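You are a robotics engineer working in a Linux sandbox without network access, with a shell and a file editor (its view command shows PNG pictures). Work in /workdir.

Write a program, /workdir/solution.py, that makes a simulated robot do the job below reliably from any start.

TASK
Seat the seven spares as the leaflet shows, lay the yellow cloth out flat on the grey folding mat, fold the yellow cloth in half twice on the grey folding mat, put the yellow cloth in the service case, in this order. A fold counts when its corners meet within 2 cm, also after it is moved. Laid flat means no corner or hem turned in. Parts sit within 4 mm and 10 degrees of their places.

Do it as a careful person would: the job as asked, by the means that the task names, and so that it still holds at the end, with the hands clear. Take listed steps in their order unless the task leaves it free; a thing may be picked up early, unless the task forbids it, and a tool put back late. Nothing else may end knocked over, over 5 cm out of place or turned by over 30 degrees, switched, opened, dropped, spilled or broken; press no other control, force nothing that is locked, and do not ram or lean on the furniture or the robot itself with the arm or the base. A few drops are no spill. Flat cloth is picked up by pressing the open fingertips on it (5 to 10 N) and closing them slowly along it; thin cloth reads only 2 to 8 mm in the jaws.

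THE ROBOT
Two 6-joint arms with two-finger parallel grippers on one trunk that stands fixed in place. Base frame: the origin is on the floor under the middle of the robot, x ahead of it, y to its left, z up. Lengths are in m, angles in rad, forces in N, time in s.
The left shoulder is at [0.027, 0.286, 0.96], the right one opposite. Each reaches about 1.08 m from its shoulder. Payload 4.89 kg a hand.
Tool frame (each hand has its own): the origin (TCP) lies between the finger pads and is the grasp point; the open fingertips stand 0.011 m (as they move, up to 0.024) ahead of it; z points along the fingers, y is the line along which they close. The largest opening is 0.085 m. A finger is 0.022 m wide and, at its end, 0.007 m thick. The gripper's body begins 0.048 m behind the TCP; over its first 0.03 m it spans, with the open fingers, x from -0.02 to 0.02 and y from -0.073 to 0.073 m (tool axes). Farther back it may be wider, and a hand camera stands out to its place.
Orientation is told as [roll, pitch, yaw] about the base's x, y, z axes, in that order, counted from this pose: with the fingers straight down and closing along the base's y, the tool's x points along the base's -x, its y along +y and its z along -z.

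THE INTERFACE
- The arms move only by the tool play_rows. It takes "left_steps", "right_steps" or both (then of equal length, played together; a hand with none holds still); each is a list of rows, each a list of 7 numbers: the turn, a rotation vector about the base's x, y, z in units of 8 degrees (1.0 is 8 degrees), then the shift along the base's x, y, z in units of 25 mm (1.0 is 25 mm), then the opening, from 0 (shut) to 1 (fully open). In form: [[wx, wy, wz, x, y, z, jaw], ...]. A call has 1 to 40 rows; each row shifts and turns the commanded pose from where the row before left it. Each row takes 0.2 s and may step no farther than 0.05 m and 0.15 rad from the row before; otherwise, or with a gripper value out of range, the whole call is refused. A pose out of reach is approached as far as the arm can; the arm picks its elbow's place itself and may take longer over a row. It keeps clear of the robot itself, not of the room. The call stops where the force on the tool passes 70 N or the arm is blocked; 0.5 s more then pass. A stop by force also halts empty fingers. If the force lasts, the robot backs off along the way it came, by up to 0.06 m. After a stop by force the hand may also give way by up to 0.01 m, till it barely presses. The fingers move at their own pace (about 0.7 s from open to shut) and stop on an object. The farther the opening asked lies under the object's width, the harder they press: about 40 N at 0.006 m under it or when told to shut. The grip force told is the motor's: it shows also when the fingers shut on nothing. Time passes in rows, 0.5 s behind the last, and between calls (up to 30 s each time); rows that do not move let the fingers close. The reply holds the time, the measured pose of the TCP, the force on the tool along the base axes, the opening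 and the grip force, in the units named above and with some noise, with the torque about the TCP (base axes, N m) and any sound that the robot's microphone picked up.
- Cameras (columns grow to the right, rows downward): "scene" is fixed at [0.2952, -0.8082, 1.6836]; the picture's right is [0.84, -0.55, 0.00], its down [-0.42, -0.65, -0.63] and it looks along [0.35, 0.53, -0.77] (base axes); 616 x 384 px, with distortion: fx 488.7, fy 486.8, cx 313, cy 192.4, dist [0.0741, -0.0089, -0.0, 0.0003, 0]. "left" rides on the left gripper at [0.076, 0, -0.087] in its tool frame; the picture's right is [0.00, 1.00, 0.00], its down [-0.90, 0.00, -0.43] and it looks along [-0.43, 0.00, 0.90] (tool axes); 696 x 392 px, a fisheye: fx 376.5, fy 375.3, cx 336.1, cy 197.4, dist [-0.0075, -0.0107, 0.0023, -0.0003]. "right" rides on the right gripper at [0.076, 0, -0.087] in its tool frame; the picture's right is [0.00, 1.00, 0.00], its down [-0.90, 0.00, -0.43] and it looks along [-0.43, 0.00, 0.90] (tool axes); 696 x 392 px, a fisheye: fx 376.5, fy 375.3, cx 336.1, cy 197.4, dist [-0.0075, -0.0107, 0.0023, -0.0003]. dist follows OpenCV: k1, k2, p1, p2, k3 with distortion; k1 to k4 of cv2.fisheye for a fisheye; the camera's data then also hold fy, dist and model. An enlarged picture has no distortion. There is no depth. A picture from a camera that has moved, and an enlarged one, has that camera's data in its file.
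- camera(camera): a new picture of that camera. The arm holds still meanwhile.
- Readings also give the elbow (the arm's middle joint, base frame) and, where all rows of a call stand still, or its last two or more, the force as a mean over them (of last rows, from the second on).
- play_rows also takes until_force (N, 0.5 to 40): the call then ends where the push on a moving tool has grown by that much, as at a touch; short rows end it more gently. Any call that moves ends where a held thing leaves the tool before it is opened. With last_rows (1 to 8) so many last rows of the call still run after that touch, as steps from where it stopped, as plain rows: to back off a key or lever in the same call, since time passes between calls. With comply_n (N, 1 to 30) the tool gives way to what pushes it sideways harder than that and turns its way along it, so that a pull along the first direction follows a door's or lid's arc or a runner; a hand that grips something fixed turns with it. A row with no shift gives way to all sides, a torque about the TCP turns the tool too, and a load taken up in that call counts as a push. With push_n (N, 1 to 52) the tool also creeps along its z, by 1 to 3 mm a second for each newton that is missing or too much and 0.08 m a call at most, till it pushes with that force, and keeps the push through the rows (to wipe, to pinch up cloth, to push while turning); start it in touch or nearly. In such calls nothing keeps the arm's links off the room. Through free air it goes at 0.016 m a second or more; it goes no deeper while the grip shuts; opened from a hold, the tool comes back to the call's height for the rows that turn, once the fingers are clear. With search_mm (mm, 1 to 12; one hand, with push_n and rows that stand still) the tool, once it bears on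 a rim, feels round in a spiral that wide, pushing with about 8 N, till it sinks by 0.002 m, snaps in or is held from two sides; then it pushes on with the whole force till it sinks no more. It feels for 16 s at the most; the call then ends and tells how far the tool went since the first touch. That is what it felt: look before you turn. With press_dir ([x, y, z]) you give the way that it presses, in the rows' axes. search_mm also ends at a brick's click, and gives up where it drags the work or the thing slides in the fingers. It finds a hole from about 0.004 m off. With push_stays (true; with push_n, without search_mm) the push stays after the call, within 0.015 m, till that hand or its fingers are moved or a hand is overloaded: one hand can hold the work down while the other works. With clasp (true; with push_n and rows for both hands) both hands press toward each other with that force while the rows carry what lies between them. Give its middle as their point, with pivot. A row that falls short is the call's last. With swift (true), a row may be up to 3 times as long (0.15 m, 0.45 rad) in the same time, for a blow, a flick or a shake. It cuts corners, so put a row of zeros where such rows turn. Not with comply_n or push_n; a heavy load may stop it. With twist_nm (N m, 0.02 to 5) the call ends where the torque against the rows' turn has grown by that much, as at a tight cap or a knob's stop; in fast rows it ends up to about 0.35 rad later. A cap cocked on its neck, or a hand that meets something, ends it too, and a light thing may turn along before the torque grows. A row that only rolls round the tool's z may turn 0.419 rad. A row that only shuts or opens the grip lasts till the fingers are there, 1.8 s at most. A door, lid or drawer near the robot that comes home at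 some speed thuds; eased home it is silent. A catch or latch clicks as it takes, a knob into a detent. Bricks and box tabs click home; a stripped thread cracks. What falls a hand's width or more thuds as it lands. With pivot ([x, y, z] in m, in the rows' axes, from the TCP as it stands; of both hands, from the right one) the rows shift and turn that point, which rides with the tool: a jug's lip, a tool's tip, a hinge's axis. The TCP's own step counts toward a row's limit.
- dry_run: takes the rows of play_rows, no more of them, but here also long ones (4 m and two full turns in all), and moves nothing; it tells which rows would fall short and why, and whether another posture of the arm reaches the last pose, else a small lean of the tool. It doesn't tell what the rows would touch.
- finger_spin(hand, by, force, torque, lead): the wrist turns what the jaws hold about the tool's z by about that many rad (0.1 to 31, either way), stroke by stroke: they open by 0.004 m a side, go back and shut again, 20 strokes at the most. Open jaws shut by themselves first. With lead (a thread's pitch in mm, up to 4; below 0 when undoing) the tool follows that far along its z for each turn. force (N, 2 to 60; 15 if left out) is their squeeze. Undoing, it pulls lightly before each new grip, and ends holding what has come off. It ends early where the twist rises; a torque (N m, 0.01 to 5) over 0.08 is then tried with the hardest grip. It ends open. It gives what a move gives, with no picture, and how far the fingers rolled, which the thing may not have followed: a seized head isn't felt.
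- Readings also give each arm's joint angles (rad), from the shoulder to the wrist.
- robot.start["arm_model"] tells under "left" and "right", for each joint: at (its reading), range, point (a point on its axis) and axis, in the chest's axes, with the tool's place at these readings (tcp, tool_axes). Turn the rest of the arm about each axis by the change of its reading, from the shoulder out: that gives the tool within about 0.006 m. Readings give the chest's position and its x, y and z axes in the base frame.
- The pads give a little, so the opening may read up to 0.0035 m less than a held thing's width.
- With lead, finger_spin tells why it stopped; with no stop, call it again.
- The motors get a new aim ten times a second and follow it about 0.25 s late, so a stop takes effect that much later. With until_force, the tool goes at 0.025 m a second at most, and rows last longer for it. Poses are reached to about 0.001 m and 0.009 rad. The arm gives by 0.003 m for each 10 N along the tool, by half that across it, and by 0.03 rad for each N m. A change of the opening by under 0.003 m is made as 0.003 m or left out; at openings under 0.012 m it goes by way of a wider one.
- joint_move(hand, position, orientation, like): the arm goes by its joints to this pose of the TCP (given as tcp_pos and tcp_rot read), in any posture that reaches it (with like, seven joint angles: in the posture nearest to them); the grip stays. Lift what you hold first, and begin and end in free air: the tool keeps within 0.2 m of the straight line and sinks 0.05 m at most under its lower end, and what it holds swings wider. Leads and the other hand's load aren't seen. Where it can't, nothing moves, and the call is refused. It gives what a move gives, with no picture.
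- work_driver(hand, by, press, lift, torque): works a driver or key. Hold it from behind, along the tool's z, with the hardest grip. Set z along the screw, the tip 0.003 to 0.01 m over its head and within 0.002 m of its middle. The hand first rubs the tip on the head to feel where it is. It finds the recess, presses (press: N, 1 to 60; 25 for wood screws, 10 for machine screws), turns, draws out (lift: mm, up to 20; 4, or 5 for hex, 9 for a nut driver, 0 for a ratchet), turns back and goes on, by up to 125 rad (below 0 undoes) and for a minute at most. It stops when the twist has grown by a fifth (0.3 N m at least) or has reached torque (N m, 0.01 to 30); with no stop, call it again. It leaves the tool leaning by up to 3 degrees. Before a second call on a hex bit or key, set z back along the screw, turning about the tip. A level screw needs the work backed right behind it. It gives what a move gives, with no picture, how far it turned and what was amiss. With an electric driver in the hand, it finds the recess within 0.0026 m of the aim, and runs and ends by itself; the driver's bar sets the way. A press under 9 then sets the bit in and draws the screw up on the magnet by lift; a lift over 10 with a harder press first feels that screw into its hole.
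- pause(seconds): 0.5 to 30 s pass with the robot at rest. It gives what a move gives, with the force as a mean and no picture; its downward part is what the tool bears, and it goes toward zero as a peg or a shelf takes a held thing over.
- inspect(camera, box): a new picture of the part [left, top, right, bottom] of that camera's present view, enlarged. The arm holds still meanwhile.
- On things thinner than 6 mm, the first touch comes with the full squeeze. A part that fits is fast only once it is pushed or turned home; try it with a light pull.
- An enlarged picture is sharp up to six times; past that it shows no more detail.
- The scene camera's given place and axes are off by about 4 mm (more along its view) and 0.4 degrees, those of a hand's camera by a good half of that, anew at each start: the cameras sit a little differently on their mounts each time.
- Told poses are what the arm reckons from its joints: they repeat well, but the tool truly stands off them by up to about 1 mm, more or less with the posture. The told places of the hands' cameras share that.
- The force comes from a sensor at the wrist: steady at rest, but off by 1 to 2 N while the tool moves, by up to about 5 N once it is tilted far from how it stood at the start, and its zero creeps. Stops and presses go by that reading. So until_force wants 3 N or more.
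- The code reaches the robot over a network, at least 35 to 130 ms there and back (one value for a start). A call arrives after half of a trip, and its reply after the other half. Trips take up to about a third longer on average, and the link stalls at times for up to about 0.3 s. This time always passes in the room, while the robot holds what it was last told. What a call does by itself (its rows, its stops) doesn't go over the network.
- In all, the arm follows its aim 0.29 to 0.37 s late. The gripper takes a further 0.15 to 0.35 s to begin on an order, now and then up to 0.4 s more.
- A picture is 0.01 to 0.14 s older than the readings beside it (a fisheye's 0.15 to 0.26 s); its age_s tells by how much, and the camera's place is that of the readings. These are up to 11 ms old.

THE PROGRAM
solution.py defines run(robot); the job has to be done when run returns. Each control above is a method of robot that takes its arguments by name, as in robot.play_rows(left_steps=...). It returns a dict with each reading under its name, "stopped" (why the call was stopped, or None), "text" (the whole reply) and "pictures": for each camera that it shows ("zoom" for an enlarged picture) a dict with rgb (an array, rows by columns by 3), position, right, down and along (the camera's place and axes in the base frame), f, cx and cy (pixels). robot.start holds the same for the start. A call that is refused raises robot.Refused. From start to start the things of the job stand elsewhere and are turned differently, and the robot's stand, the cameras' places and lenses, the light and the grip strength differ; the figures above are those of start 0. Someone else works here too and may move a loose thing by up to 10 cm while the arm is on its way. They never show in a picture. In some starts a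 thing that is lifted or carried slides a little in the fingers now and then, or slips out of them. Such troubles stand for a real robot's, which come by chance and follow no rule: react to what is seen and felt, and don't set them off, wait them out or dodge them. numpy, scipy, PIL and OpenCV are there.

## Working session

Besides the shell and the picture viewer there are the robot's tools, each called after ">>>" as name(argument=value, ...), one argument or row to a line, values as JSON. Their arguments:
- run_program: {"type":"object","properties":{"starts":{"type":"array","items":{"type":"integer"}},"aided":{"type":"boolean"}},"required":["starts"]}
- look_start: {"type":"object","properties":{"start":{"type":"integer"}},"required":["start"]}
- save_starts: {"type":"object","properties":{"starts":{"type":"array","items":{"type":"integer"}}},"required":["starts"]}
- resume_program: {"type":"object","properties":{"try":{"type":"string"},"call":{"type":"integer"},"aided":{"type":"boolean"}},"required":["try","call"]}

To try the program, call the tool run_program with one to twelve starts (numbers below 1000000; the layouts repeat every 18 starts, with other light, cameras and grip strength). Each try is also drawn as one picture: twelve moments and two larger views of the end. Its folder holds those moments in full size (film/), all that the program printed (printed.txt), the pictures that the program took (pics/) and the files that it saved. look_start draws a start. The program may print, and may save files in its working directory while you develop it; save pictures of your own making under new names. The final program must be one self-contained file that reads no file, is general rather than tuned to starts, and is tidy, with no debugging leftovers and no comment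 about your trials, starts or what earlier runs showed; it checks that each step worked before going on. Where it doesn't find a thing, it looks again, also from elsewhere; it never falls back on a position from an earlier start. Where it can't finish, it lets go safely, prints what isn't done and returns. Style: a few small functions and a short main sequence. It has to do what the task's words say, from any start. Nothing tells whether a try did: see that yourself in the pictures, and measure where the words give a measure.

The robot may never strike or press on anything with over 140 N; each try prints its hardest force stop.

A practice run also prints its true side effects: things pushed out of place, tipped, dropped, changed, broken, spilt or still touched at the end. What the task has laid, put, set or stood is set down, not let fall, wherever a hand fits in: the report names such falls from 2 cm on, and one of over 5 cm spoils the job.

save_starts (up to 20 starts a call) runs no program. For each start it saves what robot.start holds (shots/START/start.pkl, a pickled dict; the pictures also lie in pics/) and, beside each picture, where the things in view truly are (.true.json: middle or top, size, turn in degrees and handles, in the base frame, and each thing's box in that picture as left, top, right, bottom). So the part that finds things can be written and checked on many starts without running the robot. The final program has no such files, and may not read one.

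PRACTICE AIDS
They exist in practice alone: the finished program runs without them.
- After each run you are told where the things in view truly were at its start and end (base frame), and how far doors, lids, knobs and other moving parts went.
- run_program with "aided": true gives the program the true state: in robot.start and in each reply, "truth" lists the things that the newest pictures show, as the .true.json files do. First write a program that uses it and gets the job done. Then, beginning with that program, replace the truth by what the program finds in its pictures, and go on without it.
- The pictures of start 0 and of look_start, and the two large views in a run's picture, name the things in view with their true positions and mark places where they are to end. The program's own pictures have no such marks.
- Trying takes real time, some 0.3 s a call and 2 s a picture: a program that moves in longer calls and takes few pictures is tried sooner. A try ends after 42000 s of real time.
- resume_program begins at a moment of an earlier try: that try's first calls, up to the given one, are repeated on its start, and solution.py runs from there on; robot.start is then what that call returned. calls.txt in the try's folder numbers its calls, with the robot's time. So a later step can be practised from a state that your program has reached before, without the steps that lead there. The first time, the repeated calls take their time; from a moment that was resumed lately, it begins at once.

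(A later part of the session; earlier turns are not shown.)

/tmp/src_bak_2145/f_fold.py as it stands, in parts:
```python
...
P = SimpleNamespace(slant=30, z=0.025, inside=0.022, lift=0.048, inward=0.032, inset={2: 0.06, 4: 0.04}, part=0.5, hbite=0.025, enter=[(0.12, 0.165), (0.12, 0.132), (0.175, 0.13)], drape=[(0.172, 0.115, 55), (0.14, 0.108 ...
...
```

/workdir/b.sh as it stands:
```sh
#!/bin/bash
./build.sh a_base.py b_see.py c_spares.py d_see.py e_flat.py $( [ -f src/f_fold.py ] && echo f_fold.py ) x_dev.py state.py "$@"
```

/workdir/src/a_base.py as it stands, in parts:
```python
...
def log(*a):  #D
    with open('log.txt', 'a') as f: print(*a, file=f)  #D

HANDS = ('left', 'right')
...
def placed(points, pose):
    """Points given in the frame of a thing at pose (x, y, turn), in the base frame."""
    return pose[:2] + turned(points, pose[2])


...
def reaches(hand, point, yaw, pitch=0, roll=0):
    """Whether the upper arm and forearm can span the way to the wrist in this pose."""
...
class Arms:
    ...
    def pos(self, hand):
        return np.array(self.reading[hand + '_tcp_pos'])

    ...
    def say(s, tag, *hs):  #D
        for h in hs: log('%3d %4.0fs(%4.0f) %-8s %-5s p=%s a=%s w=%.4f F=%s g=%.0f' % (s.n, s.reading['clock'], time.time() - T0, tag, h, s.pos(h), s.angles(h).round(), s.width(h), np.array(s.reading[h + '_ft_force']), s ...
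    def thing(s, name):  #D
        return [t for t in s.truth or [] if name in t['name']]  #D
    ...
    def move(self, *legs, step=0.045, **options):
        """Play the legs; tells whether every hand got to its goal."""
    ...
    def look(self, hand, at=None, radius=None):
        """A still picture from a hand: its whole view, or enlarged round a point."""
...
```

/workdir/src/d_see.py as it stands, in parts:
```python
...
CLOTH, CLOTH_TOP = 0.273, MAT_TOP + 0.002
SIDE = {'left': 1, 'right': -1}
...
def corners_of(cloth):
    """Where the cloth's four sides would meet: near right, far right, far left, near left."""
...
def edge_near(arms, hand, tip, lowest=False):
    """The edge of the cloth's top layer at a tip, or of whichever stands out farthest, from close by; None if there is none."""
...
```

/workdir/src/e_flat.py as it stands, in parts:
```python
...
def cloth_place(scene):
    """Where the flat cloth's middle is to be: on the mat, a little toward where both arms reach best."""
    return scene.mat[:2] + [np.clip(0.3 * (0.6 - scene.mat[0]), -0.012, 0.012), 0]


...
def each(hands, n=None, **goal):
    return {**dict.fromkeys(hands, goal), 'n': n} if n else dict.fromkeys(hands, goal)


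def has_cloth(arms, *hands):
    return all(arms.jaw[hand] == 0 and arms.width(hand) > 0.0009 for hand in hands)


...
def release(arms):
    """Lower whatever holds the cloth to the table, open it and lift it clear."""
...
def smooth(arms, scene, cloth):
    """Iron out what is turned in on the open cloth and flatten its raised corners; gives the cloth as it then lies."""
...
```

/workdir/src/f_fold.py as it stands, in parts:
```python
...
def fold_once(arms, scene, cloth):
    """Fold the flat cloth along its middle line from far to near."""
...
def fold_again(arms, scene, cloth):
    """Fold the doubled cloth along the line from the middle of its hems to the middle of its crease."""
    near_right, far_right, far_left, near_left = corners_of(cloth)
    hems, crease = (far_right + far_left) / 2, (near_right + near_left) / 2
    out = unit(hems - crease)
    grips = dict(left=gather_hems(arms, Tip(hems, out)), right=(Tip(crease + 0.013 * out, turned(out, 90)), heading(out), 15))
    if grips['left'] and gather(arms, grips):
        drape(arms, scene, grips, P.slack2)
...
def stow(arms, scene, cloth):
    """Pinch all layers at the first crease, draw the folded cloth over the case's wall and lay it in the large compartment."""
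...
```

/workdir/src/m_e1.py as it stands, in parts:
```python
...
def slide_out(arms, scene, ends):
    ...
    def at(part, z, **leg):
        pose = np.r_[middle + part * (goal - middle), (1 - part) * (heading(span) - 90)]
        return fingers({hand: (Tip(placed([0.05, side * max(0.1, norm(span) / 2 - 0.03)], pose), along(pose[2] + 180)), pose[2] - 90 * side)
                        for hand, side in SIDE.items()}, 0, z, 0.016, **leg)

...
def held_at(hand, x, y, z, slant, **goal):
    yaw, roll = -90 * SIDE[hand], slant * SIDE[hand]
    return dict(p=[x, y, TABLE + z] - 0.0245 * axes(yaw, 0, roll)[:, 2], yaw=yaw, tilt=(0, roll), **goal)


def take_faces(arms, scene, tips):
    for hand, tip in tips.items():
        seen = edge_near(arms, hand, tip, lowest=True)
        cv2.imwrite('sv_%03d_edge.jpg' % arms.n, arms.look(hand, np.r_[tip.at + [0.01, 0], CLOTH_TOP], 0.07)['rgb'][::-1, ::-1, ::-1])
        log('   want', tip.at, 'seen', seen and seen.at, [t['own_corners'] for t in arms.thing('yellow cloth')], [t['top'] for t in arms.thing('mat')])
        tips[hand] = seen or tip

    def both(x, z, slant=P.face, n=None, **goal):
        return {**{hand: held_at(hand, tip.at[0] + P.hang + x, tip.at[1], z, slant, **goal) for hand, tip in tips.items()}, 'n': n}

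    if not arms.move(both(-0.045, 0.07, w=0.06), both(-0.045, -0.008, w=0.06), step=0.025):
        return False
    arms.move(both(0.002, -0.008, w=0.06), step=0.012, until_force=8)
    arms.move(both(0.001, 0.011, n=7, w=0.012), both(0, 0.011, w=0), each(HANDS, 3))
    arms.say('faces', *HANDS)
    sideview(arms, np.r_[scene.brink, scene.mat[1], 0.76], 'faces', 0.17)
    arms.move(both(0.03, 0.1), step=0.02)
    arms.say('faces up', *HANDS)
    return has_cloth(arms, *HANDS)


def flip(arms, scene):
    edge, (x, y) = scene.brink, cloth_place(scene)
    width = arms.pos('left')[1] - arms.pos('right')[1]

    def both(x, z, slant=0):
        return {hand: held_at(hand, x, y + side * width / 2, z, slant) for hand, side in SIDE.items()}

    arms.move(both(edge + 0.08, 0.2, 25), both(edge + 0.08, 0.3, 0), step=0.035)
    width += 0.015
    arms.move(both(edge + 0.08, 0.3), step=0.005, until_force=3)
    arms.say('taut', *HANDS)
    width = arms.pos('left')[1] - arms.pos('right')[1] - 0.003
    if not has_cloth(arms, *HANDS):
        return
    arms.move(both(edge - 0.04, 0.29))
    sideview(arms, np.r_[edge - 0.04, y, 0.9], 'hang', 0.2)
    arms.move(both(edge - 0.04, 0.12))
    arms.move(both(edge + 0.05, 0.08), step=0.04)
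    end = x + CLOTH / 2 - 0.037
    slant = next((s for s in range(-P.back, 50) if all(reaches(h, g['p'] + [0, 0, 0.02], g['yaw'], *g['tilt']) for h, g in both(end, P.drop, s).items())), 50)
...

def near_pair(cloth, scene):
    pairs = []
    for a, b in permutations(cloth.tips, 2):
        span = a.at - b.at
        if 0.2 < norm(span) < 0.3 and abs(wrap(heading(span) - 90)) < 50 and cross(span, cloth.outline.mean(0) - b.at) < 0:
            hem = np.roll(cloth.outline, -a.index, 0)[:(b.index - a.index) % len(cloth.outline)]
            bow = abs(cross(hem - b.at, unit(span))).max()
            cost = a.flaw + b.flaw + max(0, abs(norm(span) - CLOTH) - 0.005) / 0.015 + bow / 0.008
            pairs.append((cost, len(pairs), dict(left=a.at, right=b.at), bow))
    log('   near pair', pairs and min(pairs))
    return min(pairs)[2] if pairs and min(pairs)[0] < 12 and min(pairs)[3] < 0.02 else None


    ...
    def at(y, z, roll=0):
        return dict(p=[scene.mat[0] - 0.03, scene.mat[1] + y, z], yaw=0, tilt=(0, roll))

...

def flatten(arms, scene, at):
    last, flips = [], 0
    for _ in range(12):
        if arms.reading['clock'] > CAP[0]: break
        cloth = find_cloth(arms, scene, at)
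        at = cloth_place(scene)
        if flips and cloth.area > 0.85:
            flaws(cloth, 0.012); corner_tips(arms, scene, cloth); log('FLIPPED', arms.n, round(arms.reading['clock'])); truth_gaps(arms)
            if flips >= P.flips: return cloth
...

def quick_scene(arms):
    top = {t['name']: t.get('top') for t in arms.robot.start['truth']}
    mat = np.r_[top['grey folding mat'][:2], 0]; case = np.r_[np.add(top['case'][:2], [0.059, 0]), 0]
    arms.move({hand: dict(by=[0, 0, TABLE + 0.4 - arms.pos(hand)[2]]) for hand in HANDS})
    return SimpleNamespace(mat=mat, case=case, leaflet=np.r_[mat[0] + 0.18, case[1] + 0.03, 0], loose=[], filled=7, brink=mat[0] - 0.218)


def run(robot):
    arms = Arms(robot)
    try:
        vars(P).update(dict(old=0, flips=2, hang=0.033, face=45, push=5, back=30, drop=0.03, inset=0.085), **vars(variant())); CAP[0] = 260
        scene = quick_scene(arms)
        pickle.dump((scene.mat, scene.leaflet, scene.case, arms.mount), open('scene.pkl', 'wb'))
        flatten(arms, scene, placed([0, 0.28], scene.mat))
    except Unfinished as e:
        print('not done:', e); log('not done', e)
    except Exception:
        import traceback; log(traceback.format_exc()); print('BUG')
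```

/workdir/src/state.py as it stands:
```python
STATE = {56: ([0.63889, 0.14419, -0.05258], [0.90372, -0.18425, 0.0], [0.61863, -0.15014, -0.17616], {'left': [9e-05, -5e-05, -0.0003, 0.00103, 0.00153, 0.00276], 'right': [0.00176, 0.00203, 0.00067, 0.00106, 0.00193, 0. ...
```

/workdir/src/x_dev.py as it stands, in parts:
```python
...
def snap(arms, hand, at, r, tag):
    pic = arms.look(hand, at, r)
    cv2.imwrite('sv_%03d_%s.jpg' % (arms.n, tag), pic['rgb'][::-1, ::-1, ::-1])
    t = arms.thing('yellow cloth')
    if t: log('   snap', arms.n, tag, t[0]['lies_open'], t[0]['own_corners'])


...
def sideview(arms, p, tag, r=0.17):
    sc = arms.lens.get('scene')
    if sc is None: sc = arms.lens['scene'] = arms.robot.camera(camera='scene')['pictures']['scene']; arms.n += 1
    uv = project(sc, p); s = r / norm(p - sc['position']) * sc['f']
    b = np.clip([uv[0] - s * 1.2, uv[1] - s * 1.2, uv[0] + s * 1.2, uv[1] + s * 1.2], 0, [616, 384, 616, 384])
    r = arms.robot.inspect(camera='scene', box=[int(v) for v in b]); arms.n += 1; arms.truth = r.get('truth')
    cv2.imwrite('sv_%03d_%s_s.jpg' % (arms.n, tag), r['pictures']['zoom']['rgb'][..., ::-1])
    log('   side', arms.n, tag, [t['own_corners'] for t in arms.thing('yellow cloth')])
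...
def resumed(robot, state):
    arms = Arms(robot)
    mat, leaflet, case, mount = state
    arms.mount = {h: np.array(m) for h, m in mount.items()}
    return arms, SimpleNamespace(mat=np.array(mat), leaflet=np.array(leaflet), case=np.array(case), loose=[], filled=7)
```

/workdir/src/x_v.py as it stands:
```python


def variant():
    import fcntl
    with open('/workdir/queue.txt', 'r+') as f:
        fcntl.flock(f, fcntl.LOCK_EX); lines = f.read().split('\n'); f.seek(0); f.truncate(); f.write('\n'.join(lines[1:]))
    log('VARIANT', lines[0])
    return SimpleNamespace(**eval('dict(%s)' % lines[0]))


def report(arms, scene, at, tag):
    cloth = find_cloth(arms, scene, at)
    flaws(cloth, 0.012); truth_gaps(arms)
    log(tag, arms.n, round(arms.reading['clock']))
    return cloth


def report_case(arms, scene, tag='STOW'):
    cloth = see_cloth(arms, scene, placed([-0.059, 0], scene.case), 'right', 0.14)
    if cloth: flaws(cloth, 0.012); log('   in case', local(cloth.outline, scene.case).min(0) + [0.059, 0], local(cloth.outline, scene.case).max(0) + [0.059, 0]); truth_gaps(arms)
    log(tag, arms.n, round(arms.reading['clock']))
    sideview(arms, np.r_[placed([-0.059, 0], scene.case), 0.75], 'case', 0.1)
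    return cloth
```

View /tmp/a.png

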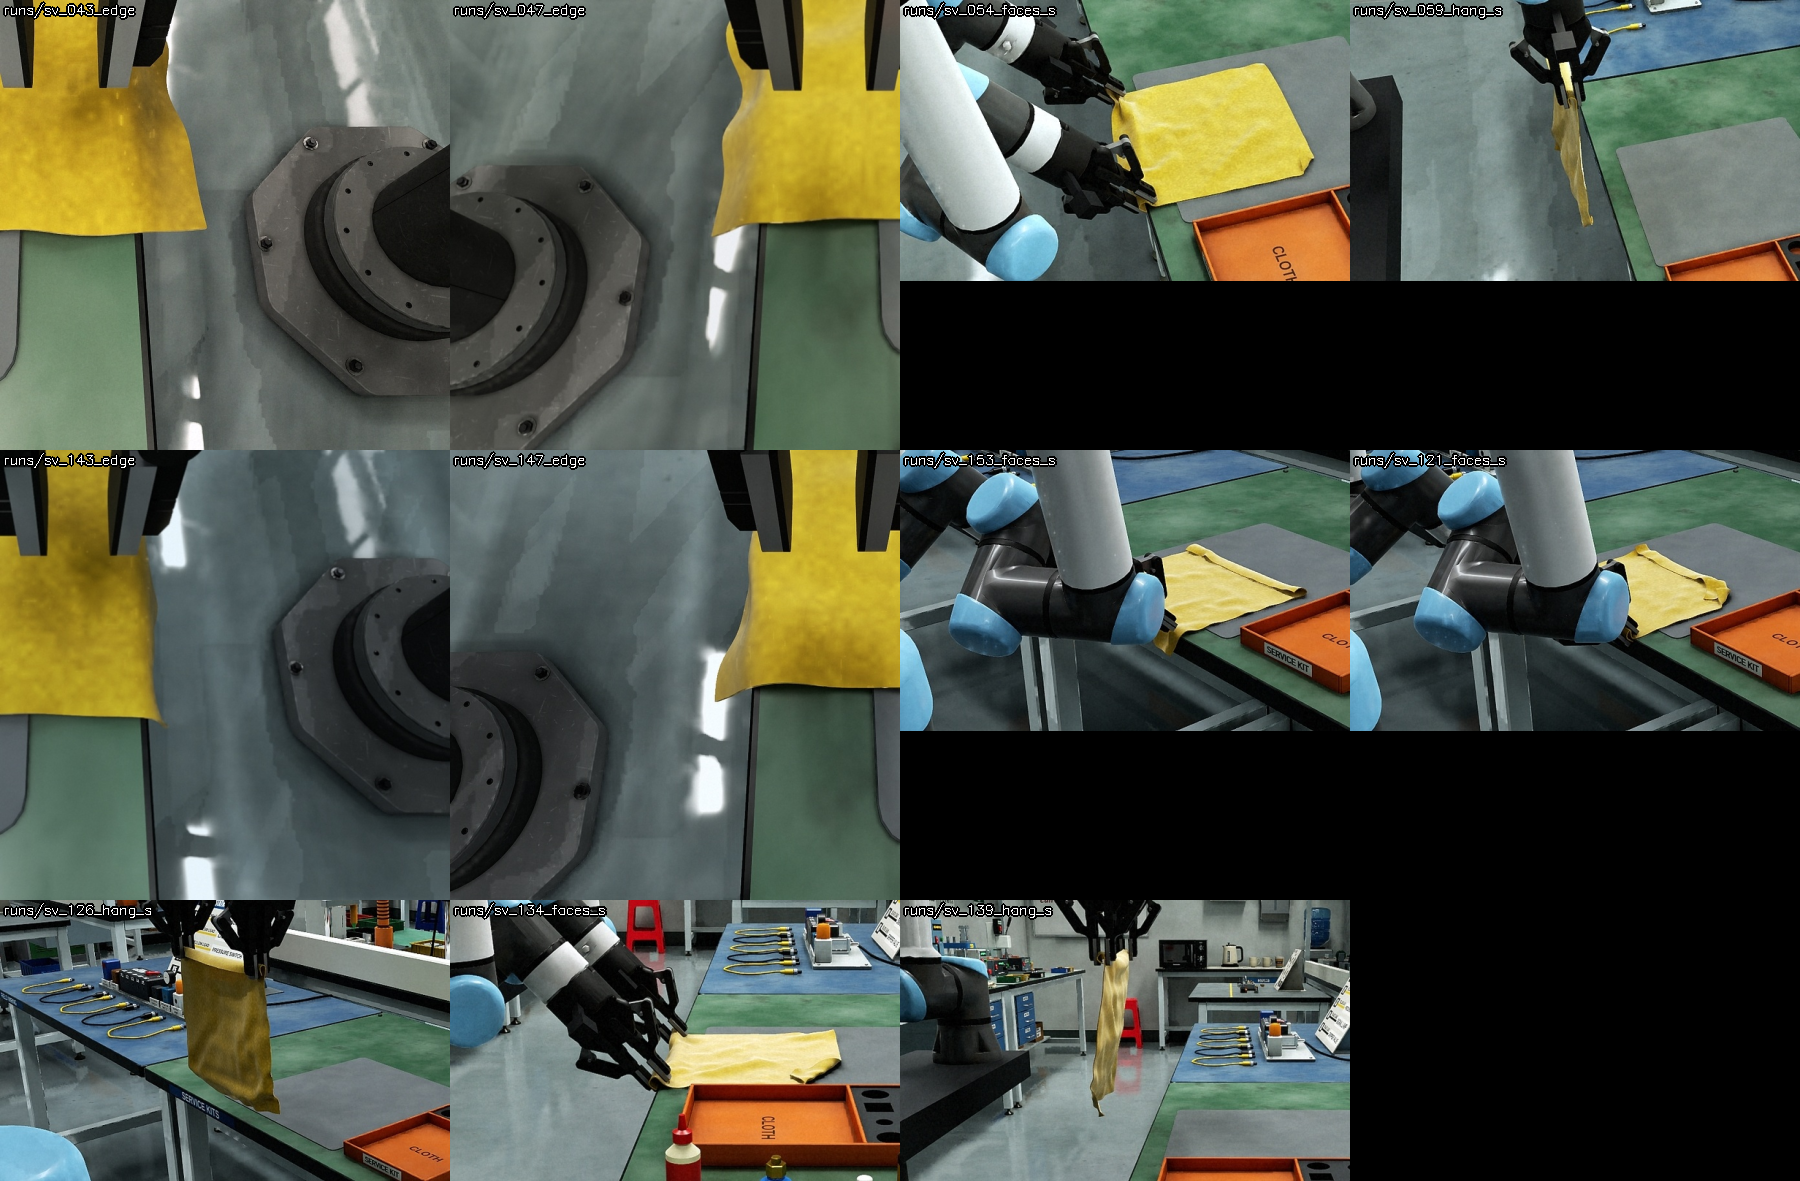

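```bash
cd /workdir; cat dev/state.py; cat src/m_t1.py; python3 - <<'E'
import re
s=open('/workdir/src/m_e1.py').read()
a=s.index('def take_faces'); b=s.index('def near_pair')
new='''def take_faces(arms, scene, tips):
    for hand, tip in tips.items():
        seen = edge_near(arms, hand, tip, lowest=True)
        cv2.imwrite('sv_%03d_edge.jpg' % arms.n, arms.look(hand, np.r_[tip.at + [0.01, 0], CLOTH_TOP], 0.05)['rgb'][::-1, ::-1, ::-1])
        log('   want', tip.at, 'seen', seen and seen.at, [t['own_corners'] for t in arms.thing('yellow cloth')])

    def both(x, z, slant=P.face, n=None, **goal):
        return {**{hand: held_at(hand, scene.brink + x, tip.at[1], z, slant, **goal) for hand, tip in tips.items()}, 'n': n}

    if not arms.move(both(-0.025, 0.06, w=0.05), both(-0.025, -0.004, w=0.05), step=0.025):
        return False
    arms.move(both(0.003, -0.002, w=0.05), step=0.012, until_force=8)
    arms.move(both(0.003, 0, n=3, w=0.03), each(HANDS, 2), both(0, 0.005, n=5, w=0.012), both(-0.001, 0.0065, n=1, w=0.012), each(HANDS, w=0), each(HANDS, 2))
    arms.say('faces', *HANDS)
    for hand, tip in tips.items(): snap(arms, hand, np.r_[tip.at + [0.015, 0], CLOTH_TOP + 0.005], 0.05, 'faces')
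    arms.move(both(0.03, 0.1), step=0.02)
    arms.say('faces up', *HANDS)
    return has_cloth(arms, *HANDS)


def flip(arms, scene):
    edge, (x, y) = scene.brink, cloth_place(scene)
    width = arms.pos('left')[1] - arms.pos('right')[1]

    def both(x, z, slant=0):
        return {hand: held_at(hand, x, y + side * width / 2, z, slant) for hand, side in SIDE.items()}

    arms.move(both(edge + 0.08, 0.2, 25), both(edge + 0.08, 0.3, 0), step=0.035)
    width += 0.015
    arms.move(both(edge + 0.08, 0.3), step=0.005, until_force=3)
    arms.say('taut', *HANDS)
    width = arms.pos('left')[1] - arms.pos('right')[1] - 0.003
    if not has_cloth(arms, *HANDS):
        return
    arms.move(both(edge - 0.04, 0.29))
    sideview(arms, np.r_[edge - 0.04, y, 0.9], 'hang', 0.2)
    arms.move(both(edge - 0.04, 0.12))
    arms.move(both(edge + 0.05, 0.08), step=0.04)
    end = x + CLOTH / 2 - 0.02
    slant = next((s for s in range(-P.back, 50) if all(reaches(h, g['p'] + [0, 0, 0.02], g['yaw'], *g['tilt']) for h, g in both(end, P.drop, s).items())), 50)
    log('   lay slant', slant, 'width %.3f' % width)
    arms.move(dict(both(end - 0.06, 0.06, slant), step=0.03), dict(both(end, P.drop, slant), step=0.015))
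    arms.say('laid', *HANDS)
    sideview(arms, np.r_[end, y, 0.76], 'laid', 0.17)
    arms.move(each(HANDS, w=0.06), each(HANDS, 3), each(HANDS, 3, by=[0.015 * (slant < 0), 0, 0.04]))


'''
s=s[:a]+new+s[b:]
a=s.index('def flatten(')
open('/workdir/src/x_e.py','w').write(s[:a]+s[s.index('def quick_scene'):s.index('def run(')])
E
cat > src/m_e2.py <<'E'


def run(robot):
    try:
        vars(P).update(dict(op='f', hang=0.018, face=45, push=5, back=0, drop=0.02), **vars(variant()))
        arms, scene = resumed(robot, STATE[P.s]); scene.brink = scene.mat[0] - 0.218
        for op in P.op:
            cloth = report(arms, scene, cloth_place(scene) if op in 'fs1' else placed([-0.07, 0], scene.mat), 'START')
            if op == 'f':
                near_right, _, _, near_left = corners_of(cloth)
                tips = slide_out(arms, scene, dict(left=near_left, right=near_right))
                if tips and take_faces(arms, scene, tips):
                    flip(arms, scene)
            if op == 's': smooth(arms, scene, cloth)
            if op == '1': fold_once(arms, scene, cloth)
            if op == '2': fold_again(arms, scene, cloth)
            if op == '3': stow(arms, scene, cloth)
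            release(arms)
        report_case(arms, scene) if op == '3' else report(arms, scene, cloth_place(scene), 'END')
    except Exception:
        import traceback; log(traceback.format_exc()); print('BUG')
E
python3 dev/state.py 096 095 087 085; grep -c . src/state.py; ./b.sh x_v.py x_e.py m_e2.py; echo "s=7, op='ff'" > queue.txt; sed -n 66,72p runs/096_start7/calls.txt
```

```text
import pickle, sys, glob, numpy as np
S={}
for run in sys.argv[1:]:
  for r in glob.glob('runs/%s_start*/scene.pkl'%run):
    m = pickle.load(open(r, 'rb')); f=lambda a: np.round(a,5).tolist()
    S[int(r.split('start')[1].split('/')[0])]=(f(m[0]), f(m[1]), f(m[2]), {h: f(v) for h, v in m[3].items()})
open('src/state.py', 'w').write('\nSTATE = %r\n' % (S,))


def run(robot):
    global SNAP
    vars(P).update(vars(variant())); SNAP = getattr(P, 'snap', 1)
    arms, scene = resumed(robot, STATE[P.s])
    cloth = report(arms, scene, scene.mat[:2] - [0.03, 0], 'START')
    if cloth.area > 0.8:
        cloth = smooth(arms, scene, cloth); truth_gaps(arms); log('SMOOTH', arms.n)
        fold_once(arms, scene, cloth); release(arms)
        cloth = report(arms, scene, scene.mat[:2] - [0.07, 0], 'FOLD1')
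        log(sides_of(corners_of(cloth)))
    if getattr(P, 'upto', 1) > 1:
        if cloth.area > 0.4:
            fold_again(arms, scene, cloth); release(arms)
            cloth = report(arms, scene, scene.mat[:2] - [0.07, 0.05], 'FOLD2')
            sideview(arms, np.r_[cloth.outline.mean(0), 0.75], 'e', 0.1)
        if P.upto > 2:
            stow(arms, scene, cloth); release(arms); cloth = report_case(arms, scene)
1
1806 solution.py
66 131.2 s pause
67 131.3 s inspect
68 134.7 s play_rows
69 135.7 s pause
70 135.8 s inspect
71 139.9 s play_rows
72 141.6 s play_rows
```

```bash
cd /workdir; ls; ls src; cat queue.txt; wc -l src/*; cat b.sh build.sh
```

```text
b.sh
build.sh
dev
pics
queue.txt
runs
shots
show.sh
show2.sh
solution.py
src
start0
a_base.py
b_see.py
c_spares.py
d_see.py
e_flat.py
f_fold.py
m_cal.py
m_cloth.py
m_drop.py
m_e1.py
m_e2.py
m_flat.py
m_spares.py
m_t1.py
m_t2.py
m_t3.py
m_u1.py
m_u2.py
m_u3.py
m_u4.py
m_v1.py
m_v2.py
m_v3.py
m_v4.py
m_w1.py
m_w2.py
m_w3.py
m_w4.py
m_w5.py
m_w6.py
m_x1.py
m_x2.py
m_x3.py
m_x4.py
m_x5.py
m_y1.py
m_y2.py
m_y3.py
m_y4.py
m_y5.py
m_z1.py
m_z2.py
m_z3.py
m_z4.py
m_z5.py
state.py
x_dev.py
x_e.py
x_prim.py
x_u.py
x_v.py
x_w.py
s=7, op='ff'
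   197 src/a_base.py
   135 src/b_see.py
   460 src/c_spares.py
   182 src/d_see.py
   338 src/e_flat.py
   207 src/f_fold.py
    17 src/m_cal.py
    13 src/m_cloth.py
    14 src/m_drop.py
   237 src/m_e1.py
    21 src/m_e2.py
    13 src/m_flat.py
    14 src/m_spares.py
    19 src/m_t1.py
    33 src/m_t2.py
    22 src/m_t3.py
    37 src/m_u1.py
    42 src/m_u2.py
    23 src/m_u3.py
    14 src/m_u4.py
    35 src/m_v1.py
    12 src/m_v2.py
    39 src/m_v3.py
    16 src/m_v4.py
    50 src/m_w1.py
    46 src/m_w2.py
    12 src/m_w3.py
     6 src/m_w4.py
    35 src/m_w5.py
    29 src/m_w6.py
    31 src/m_x1.py
    28 src/m_x2.py
    22 src/m_x3.py
    30 src/m_x4.py
    26 src/m_x5.py
    33 src/m_y1.py
    49 src/m_y2.py
    25 src/m_y3.py
    20 src/m_y4.py
    22 src/m_y5.py
    18 src/m_z1.py
    40 src/m_z2.py
    31 src/m_z3.py
    37 src/m_z4.py
    26 src/m_z5.py
     2 src/state.py
    54 src/x_dev.py
   187 src/x_e.py
    47 src/x_prim.py
    20 src/x_u.py
    23 src/x_v.py
    52 src/x_w.py
  3141 total
#!/bin/bash
./build.sh a_base.py b_see.py c_spares.py d_see.py e_flat.py $( [ -f src/f_fold.py ] && echo f_fold.py ) x_dev.py state.py "$@"
#!/bin/bash
# usage: build.sh files...   (dev build);  FINAL=1 build.sh files...
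cd /workdir/src
if [ -n "$FINAL" ]; then cat "$@" | grep -v '#D$' > ../solution.py; else cat "$@" > ../solution.py; fi
cd ..; python3 -c "import ast;ast.parse(open('solution.py').read())" && wc -l solution.py
```

```bash
cd /workdir; cat src/x_e.py src/m_e2.py src/x_v.py src/x_dev.py
```

```text
OVERHANG = 0.033


def depth_in(cloth, at):
    return cv2.pointPolygonTest(np.float32(cloth.outline * 1000), tuple(float(v) for v in at * 1000), True) / 1000


def pluck(arms, grips):
    for _ in range(3):
        empty = {hand: grip for hand, grip in grips.items() if not has_cloth(arms, hand)}
        if not hover(arms, straddle(empty, 0.012)):
            return False
        arms.move(straddle(empty, 0.03))
        arms.move(straddle(empty, 0.003, step=0.005), until_force=5)
        close_along(arms, empty, each(empty, 7, w=0.014))
        arms.move(each(empty, 2, by=[0, 0, 0.02]))
        arms.say('plucked', *empty)
        if has_cloth(arms, *grips):
            return True
    return False


def slide_out(arms, scene, ends):
    span, middle = ends['left'] - ends['right'], (ends['left'] + ends['right']) / 2
    goal = np.array([scene.brink - P.hang, np.clip(middle[1], scene.mat[1] - 0.01, scene.mat[1] + 0.05)])

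    def at(part, z, **leg):
        pose = np.r_[middle + part * (goal - middle), (1 - part) * (heading(span) - 90)]
        return fingers({hand: (Tip(placed([0.05, side * max(0.1, norm(span) / 2 - 0.03)], pose), along(pose[2] + 180)), pose[2] - 90 * side)
                        for hand, side in SIDE.items()}, 0, z, 0.016, **leg)

    if not hover(arms, at(0, 0.004)):
        return None
    arms.move(at(0, 0.015, step=0.02), at(0, 0.004, n=3))
    arms.move(each(HANDS, 4), *[at(part, 0.004, step=0.015) for part in (1 / 3, 2 / 3, 1)], each(HANDS, 2), push_n=P.push)
    arms.say('slid', *HANDS)
    arms.move(each(HANDS, 3, by=[0, 0, 0.06]))
    return {hand: Tip(goal + [0, side * (norm(span) / 2 - 0.02)], along(180)) for hand, side in SIDE.items()}


def held_at(hand, x, y, z, slant, **goal):
    yaw, roll = -90 * SIDE[hand], slant * SIDE[hand]
    return dict(p=[x, y, TABLE + z] - 0.0245 * axes(yaw, 0, roll)[:, 2], yaw=yaw, tilt=(0, roll), **goal)


def take_faces(arms, scene, tips):
    for hand, tip in tips.items():
        seen = edge_near(arms, hand, tip, lowest=True)
        cv2.imwrite('sv_%03d_edge.jpg' % arms.n, arms.look(hand, np.r_[tip.at + [0.01, 0], CLOTH_TOP], 0.05)['rgb'][::-1, ::-1, ::-1])
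        log('   want', tip.at, 'seen', seen and seen.at, [t['own_corners'] for t in arms.thing('yellow cloth')])

    def both(x, z, slant=P.face, n=None, **goal):
        return {**{hand: held_at(hand, scene.brink + x, tip.at[1], z, slant, **goal) for hand, tip in tips.items()}, 'n': n}

    if not arms.move(both(-0.025, 0.06, w=0.05), both(-0.025, -0.004, w=0.05), step=0.025):
        return False
    arms.move(both(0.003, -0.002, w=0.05), step=0.012, until_force=8)
    arms.move(both(0.003, 0, n=3, w=0.03), each(HANDS, 2), both(0, 0.005, n=5, w=0.012), both(-0.001, 0.0065, n=1, w=0.012), each(HANDS, w=0), each(HANDS, 2))
    arms.say('faces', *HANDS)
    for hand, tip in tips.items(): snap(arms, hand, np.r_[tip.at + [0.015, 0], CLOTH_TOP + 0.005], 0.05, 'faces')
    arms.move(both(0.03, 0.1), step=0.02)
    arms.say('faces up', *HANDS)
    return has_cloth(arms, *HANDS)


def flip(arms, scene):
    edge, (x, y) = scene.brink, cloth_place(scene)
    width = arms.pos('left')[1] - arms.pos('right')[1]

    def both(x, z, slant=0):
        return {hand: held_at(hand, x, y + side * width / 2, z, slant) for hand, side in SIDE.items()}

    arms.move(both(edge + 0.08, 0.2, 25), both(edge + 0.08, 0.3, 0), step=0.035)
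    width += 0.015
    arms.move(both(edge + 0.08, 0.3), step=0.005, until_force=3)
    arms.say('taut', *HANDS)
    width = arms.pos('left')[1] - arms.pos('right')[1] - 0.003
    if not has_cloth(arms, *HANDS):
        return
    arms.move(both(edge - 0.04, 0.29))
    sideview(arms, np.r_[edge - 0.04, y, 0.9], 'hang', 0.2)
    arms.move(both(edge - 0.04, 0.12))
    arms.move(both(edge + 0.05, 0.08), step=0.04)
    end = x + CLOTH / 2 - 0.02
    slant = next((s for s in range(-P.back, 50) if all(reaches(h, g['p'] + [0, 0, 0.02], g['yaw'], *g['tilt']) for h, g in both(end, P.drop, s).items())), 50)
    log('   lay slant', slant, 'width %.3f' % width)
    arms.move(dict(both(end - 0.06, 0.06, slant), step=0.03), dict(both(end, P.drop, slant), step=0.015))
    arms.say('laid', *HANDS)
    sideview(arms, np.r_[end, y, 0.76], 'laid', 0.17)
    arms.move(each(HANDS, w=0.06), each(HANDS, 3), each(HANDS, 3, by=[0.015 * (slant < 0), 0, 0.04]))


def near_pair(cloth, scene):
    pairs = []
    for a, b in permutations(cloth.tips, 2):
        span = a.at - b.at
        if 0.2 < norm(span) < 0.3 and abs(wrap(heading(span) - 90)) < 50 and cross(span, cloth.outline.mean(0) - b.at) < 0:
            hem = np.roll(cloth.outline, -a.index, 0)[:(b.index - a.index) % len(cloth.outline)]
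            bow = abs(cross(hem - b.at, unit(span))).max()
            cost = a.flaw + b.flaw + max(0, abs(norm(span) - CLOTH) - 0.005) / 0.015 + bow / 0.008
            pairs.append((cost, len(pairs), dict(left=a.at, right=b.at), bow))
    log('   near pair', pairs and min(pairs))
    return min(pairs)[2] if pairs and min(pairs)[0] < 12 and min(pairs)[3] < 0.02 else None


def inner_grip(cloth, scene, last):
    grips = []
    for tip in cloth.tips:
        spot = tip._replace(at=tip.at - P.inset * tip.out)
        yaw, cost = hand_yaw('left', spot, 0, scene)
        cost += tip.flaw - sum(norm(tip.at - place) for place in last) / 0.02 + 9 * (depth_in(cloth, spot.at) < 0.02)
        cost += 5 * sum(norm(other.at - spot.at) < 0.06 and other.flaw < 2 for other in cloth.tips)
        grips.append((cost, len(grips), {'left': (spot, yaw)}))
    log('   inner', grips and min(grips))
    return min(grips)[2]


def trail2(arms, scene, hand):
    def at(y, z, roll=0):
        return dict(p=[scene.mat[0] - 0.03, scene.mat[1] + y, z], yaw=0, tilt=(0, roll))

    here = arms.pos(hand)
    arms.go(hand, dict(p=[*(here[:2] + at(-0.12, 0)['p'][:2]) / 2, TABLE + 0.36]), at(-0.13, TABLE + 0.41), step=0.04)
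    if has_cloth(arms, hand):
        arms.go(hand, at(-0.03, TABLE + 0.33), at(0.2, TABLE + 0.08, -15), at(0.26, TABLE + 0.04, -25), step=0.035)
    arms.say('trailed', hand)
    return has_cloth(arms, hand)


def second_grip(arms, scene):
    held = arms.pos('left')[:2]
    cloth = see_cloth(arms, scene, held - [0, 0.2], 'right')
    if cloth is None or norm(cloth.outline - held).max() < 0.27:
        return None
    reach = norm(cloth.outline - held)
    axis, ring = unit(cloth.outline[reach.argmax()] - held), np.flatnonzero(abs(reach - 0.205) < 0.015)
    offs = cross(axis, cloth.outline[ring] - held)
    widest = ring[abs(offs).argmax()]
    out = turned(axis, 90 * np.sign(offs[abs(offs).argmax()]))
    at = cloth.outline[widest] - 0.032 * out
    for tip in cloth.tips:
        if tip.flaw < 2 and norm(tip.at - at) < 0.07:
            at = tip.at - 0.07 * tip.out
    tip = Tip(at, turned(unit(at - held), 90))
    yaw, cost = hand_yaw('right', tip, heading(held - at), scene)
    log('   second', tip, yaw, cost, 'span %.3f' % norm(at - held))
    return {'right': (tip, yaw)} if cost < 4 else None


def lay2(arms, scene):
    start, span = (arms.pos('left') + arms.pos('right'))[:2] / 2, (arms.pos('left') - arms.pos('right'))[:2]
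    yaws = dict(left=-90, right=90)
    width, turn = norm(span) - 0.01, wrap(heading(span) - 90)
    edge, (x, y) = scene.brink, cloth_place(scene)

    def both(x, z, y=y, skew=0):
        return {hand: dict(p=[*[x, y] + side * along(90 + skew) * width / 2, TABLE + z], yaw=yaws[hand], tilt=(15, 0)) for hand, side in SIDE.items()}

    legs = []
    for part in 0.25, 0.5, 0.75, 1:
        at = start + part * ([edge + 0.1, y] - start)
        legs.append(both(at[0], min(0.34, 0.06 + 0.4 * part), at[1], (1 - part) * turn))
        for hand in HANDS:
            legs[-1][hand]['yaw'] += (1 - part) * (arms.angles(hand)[0] - yaws[hand])
            legs[-1][hand]['tilt'] = part * np.array([15, 0]) + (1 - part) * arms.angles(hand)[1:]
    arms.move(*legs, step=0.04)
    width += 0.1
    arms.move(both(edge + 0.1, 0.34), step=0.005, until_force=3)
    arms.say('taut', *HANDS)
    width = arms.pos('left')[1] - arms.pos('right')[1] - 0.005
    log('   span %.3f' % width)
    if has_cloth(arms, *HANDS):
        arms.move(both(edge - 0.04, 0.33), both(edge - 0.04, 0.14))
        arms.move(both(edge + 0.05, 0.09), step=0.04)
    arms.move(dict(both(edge + 0.2, 0.07), step=0.035), both(edge + 0.28, 0.05), step=0.02)
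    arms.say('laid', *HANDS)


def quick_scene(arms):
    top = {t['name']: t.get('top') for t in arms.robot.start['truth']}
    mat = np.r_[top['grey folding mat'][:2], 0]; case = np.r_[np.add(top['case'][:2], [0.059, 0]), 0]
    arms.move({hand: dict(by=[0, 0, TABLE + 0.4 - arms.pos(hand)[2]]) for hand in HANDS})
    return SimpleNamespace(mat=mat, case=case, leaflet=np.r_[mat[0] + 0.18, case[1] + 0.03, 0], loose=[], filled=7, brink=mat[0] - 0.218)




def run(robot):
    try:
        vars(P).update(dict(op='f', hang=0.018, face=45, push=5, back=0, drop=0.02), **vars(variant()))
        arms, scene = resumed(robot, STATE[P.s]); scene.brink = scene.mat[0] - 0.218
        for op in P.op:
            cloth = report(arms, scene, cloth_place(scene) if op in 'fs1' else placed([-0.07, 0], scene.mat), 'START')
            if op == 'f':
                near_right, _, _, near_left = corners_of(cloth)
                tips = slide_out(arms, scene, dict(left=near_left, right=near_right))
                if tips and take_faces(arms, scene, tips):
                    flip(arms, scene)
            if op == 's': smooth(arms, scene, cloth)
            if op == '1': fold_once(arms, scene, cloth)
            if op == '2': fold_again(arms, scene, cloth)
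            if op == '3': stow(arms, scene, cloth)
            release(arms)
        report_case(arms, scene) if op == '3' else report(arms, scene, cloth_place(scene), 'END')
    except Exception:
        import traceback; log(traceback.format_exc()); print('BUG')


def variant():
    import fcntl
    with open('/workdir/queue.txt', 'r+') as f:
        fcntl.flock(f, fcntl.LOCK_EX); lines = f.read().split('\n'); f.seek(0); f.truncate(); f.write('\n'.join(lines[1:]))
    log('VARIANT', lines[0])
    return SimpleNamespace(**eval('dict(%s)' % lines[0]))


def report(arms, scene, at, tag):
    cloth = find_cloth(arms, scene, at)
    flaws(cloth, 0.012); truth_gaps(arms)
    log(tag, arms.n, round(arms.reading['clock']))
    return cloth


def report_case(arms, scene, tag='STOW'):
    cloth = see_cloth(arms, scene, placed([-0.059, 0], scene.case), 'right', 0.14)
    if cloth: flaws(cloth, 0.012); log('   in case', local(cloth.outline, scene.case).min(0) + [0.059, 0], local(cloth.outline, scene.case).max(0) + [0.059, 0]); truth_gaps(arms)
    log(tag, arms.n, round(arms.reading['clock']))
    sideview(arms, np.r_[placed([-0.059, 0], scene.case), 0.75], 'case', 0.1)
    return cloth


def truth_cloth(arms, hand='left'):
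    r = arms.robot.camera(camera='scene'); arms.n += 1; arms.truth = r.get('truth')
    t = arms.thing('yellow cloth')[0]
    return np.array(t['own_corners']), t['lies_open']


def square(C):
    m = C.mean(0)
    return {k: C[np.argmax((C - m)[:, :2] @ v)] for k, v in dict(nl=(-1, 1), nr=(-1, -1), fl=(1, 1), fr=(1, -1)).items()}


def snap(arms, hand, at, r, tag):
    pic = arms.look(hand, at, r)
    cv2.imwrite('sv_%03d_%s.jpg' % (arms.n, tag), pic['rgb'][::-1, ::-1, ::-1])
    t = arms.thing('yellow cloth')
    if t: log('   snap', arms.n, tag, t[0]['lies_open'], t[0]['own_corners'])


def observe(arms, hand, at, yaw, dist=0.16, height=0.09, pitch=40):
    arms.go(hand, dict(p=[*(at[:2] - along(yaw) * dist), TABLE + height + 0.08], yaw=yaw, tilt=(pitch, 0), w=OPEN), dict(by=[0, 0, -0.08]))


def topview(arms, mat, tag, side=True):
    arms.move({'right': dict(p=[mat[0] - 0.15, mat[1] - 0.36, 1.0], yaw=0), 'left': dict(w=OPEN, by=[0, 0, 0.1])})
    pic = arms.view('left', np.r_[mat[:2], MAT_TOP], 0.23, 0.36, 0, back=0.06)
    im = np.nan_to_num(sample(pic, grid(mat, 0.2, 0.0005), 0.744)).astype(np.uint8)[..., ::-1].copy()
    t = arms.thing('yellow cloth')[0]; C = np.array(t['own_corners'])
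    for j, c in enumerate(C):
        q = ((c[:2] - mat[:2]) / 0.0005 + 400)[::-1].astype(int); cv2.circle(im, tuple(q), 4, (0, 0, 255), -1); cv2.putText(im, '%d' % round((c[2] - 0.743) * 1000), tuple(q + [6, -6]), 0, 0.8, (255, 0, 0), 2)
    cv2.imwrite('sv_%03d_%s.jpg' % (arms.n, tag), im)
    pickle.dump((pic, t, mat), open('sv_%03d_%s.pkl' % (arms.n, tag), 'wb'))
    log('   top', arms.n, tag, t['lies_open'], C.tolist(), 'sides', norm(C - np.roll(C, 1, 0)).round(3), 'diag', norm(C - np.roll(C, 2, 0))[:2].round(3))
    if side: sideview(arms, np.r_[C.mean(0)[:2], 0.75], tag)
    return C


def sideview(arms, p, tag, r=0.17):
    sc = arms.lens.get('scene')
    if sc is None: sc = arms.lens['scene'] = arms.robot.camera(camera='scene')['pictures']['scene']; arms.n += 1
    uv = project(sc, p); s = r / norm(p - sc['position']) * sc['f']
    b = np.clip([uv[0] - s * 1.2, uv[1] - s * 1.2, uv[0] + s * 1.2, uv[1] + s * 1.2], 0, [616, 384, 616, 384])
    r = arms.robot.inspect(camera='scene', box=[int(v) for v in b]); arms.n += 1; arms.truth = r.get('truth')
    cv2.imwrite('sv_%03d_%s_s.jpg' % (arms.n, tag), r['pictures']['zoom']['rgb'][..., ::-1])
    log('   side', arms.n, tag, [t['own_corners'] for t in arms.thing('yellow cloth')])
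MAT_TOP = TABLE + 0.002


def resumed(robot, state):
    arms = Arms(robot)
    mat, leaflet, case, mount = state
    arms.mount = {h: np.array(m) for h, m in mount.items()}
    return arms, SimpleNamespace(mat=np.array(mat), leaflet=np.array(leaflet), case=np.array(case), loose=[], filled=7)
```

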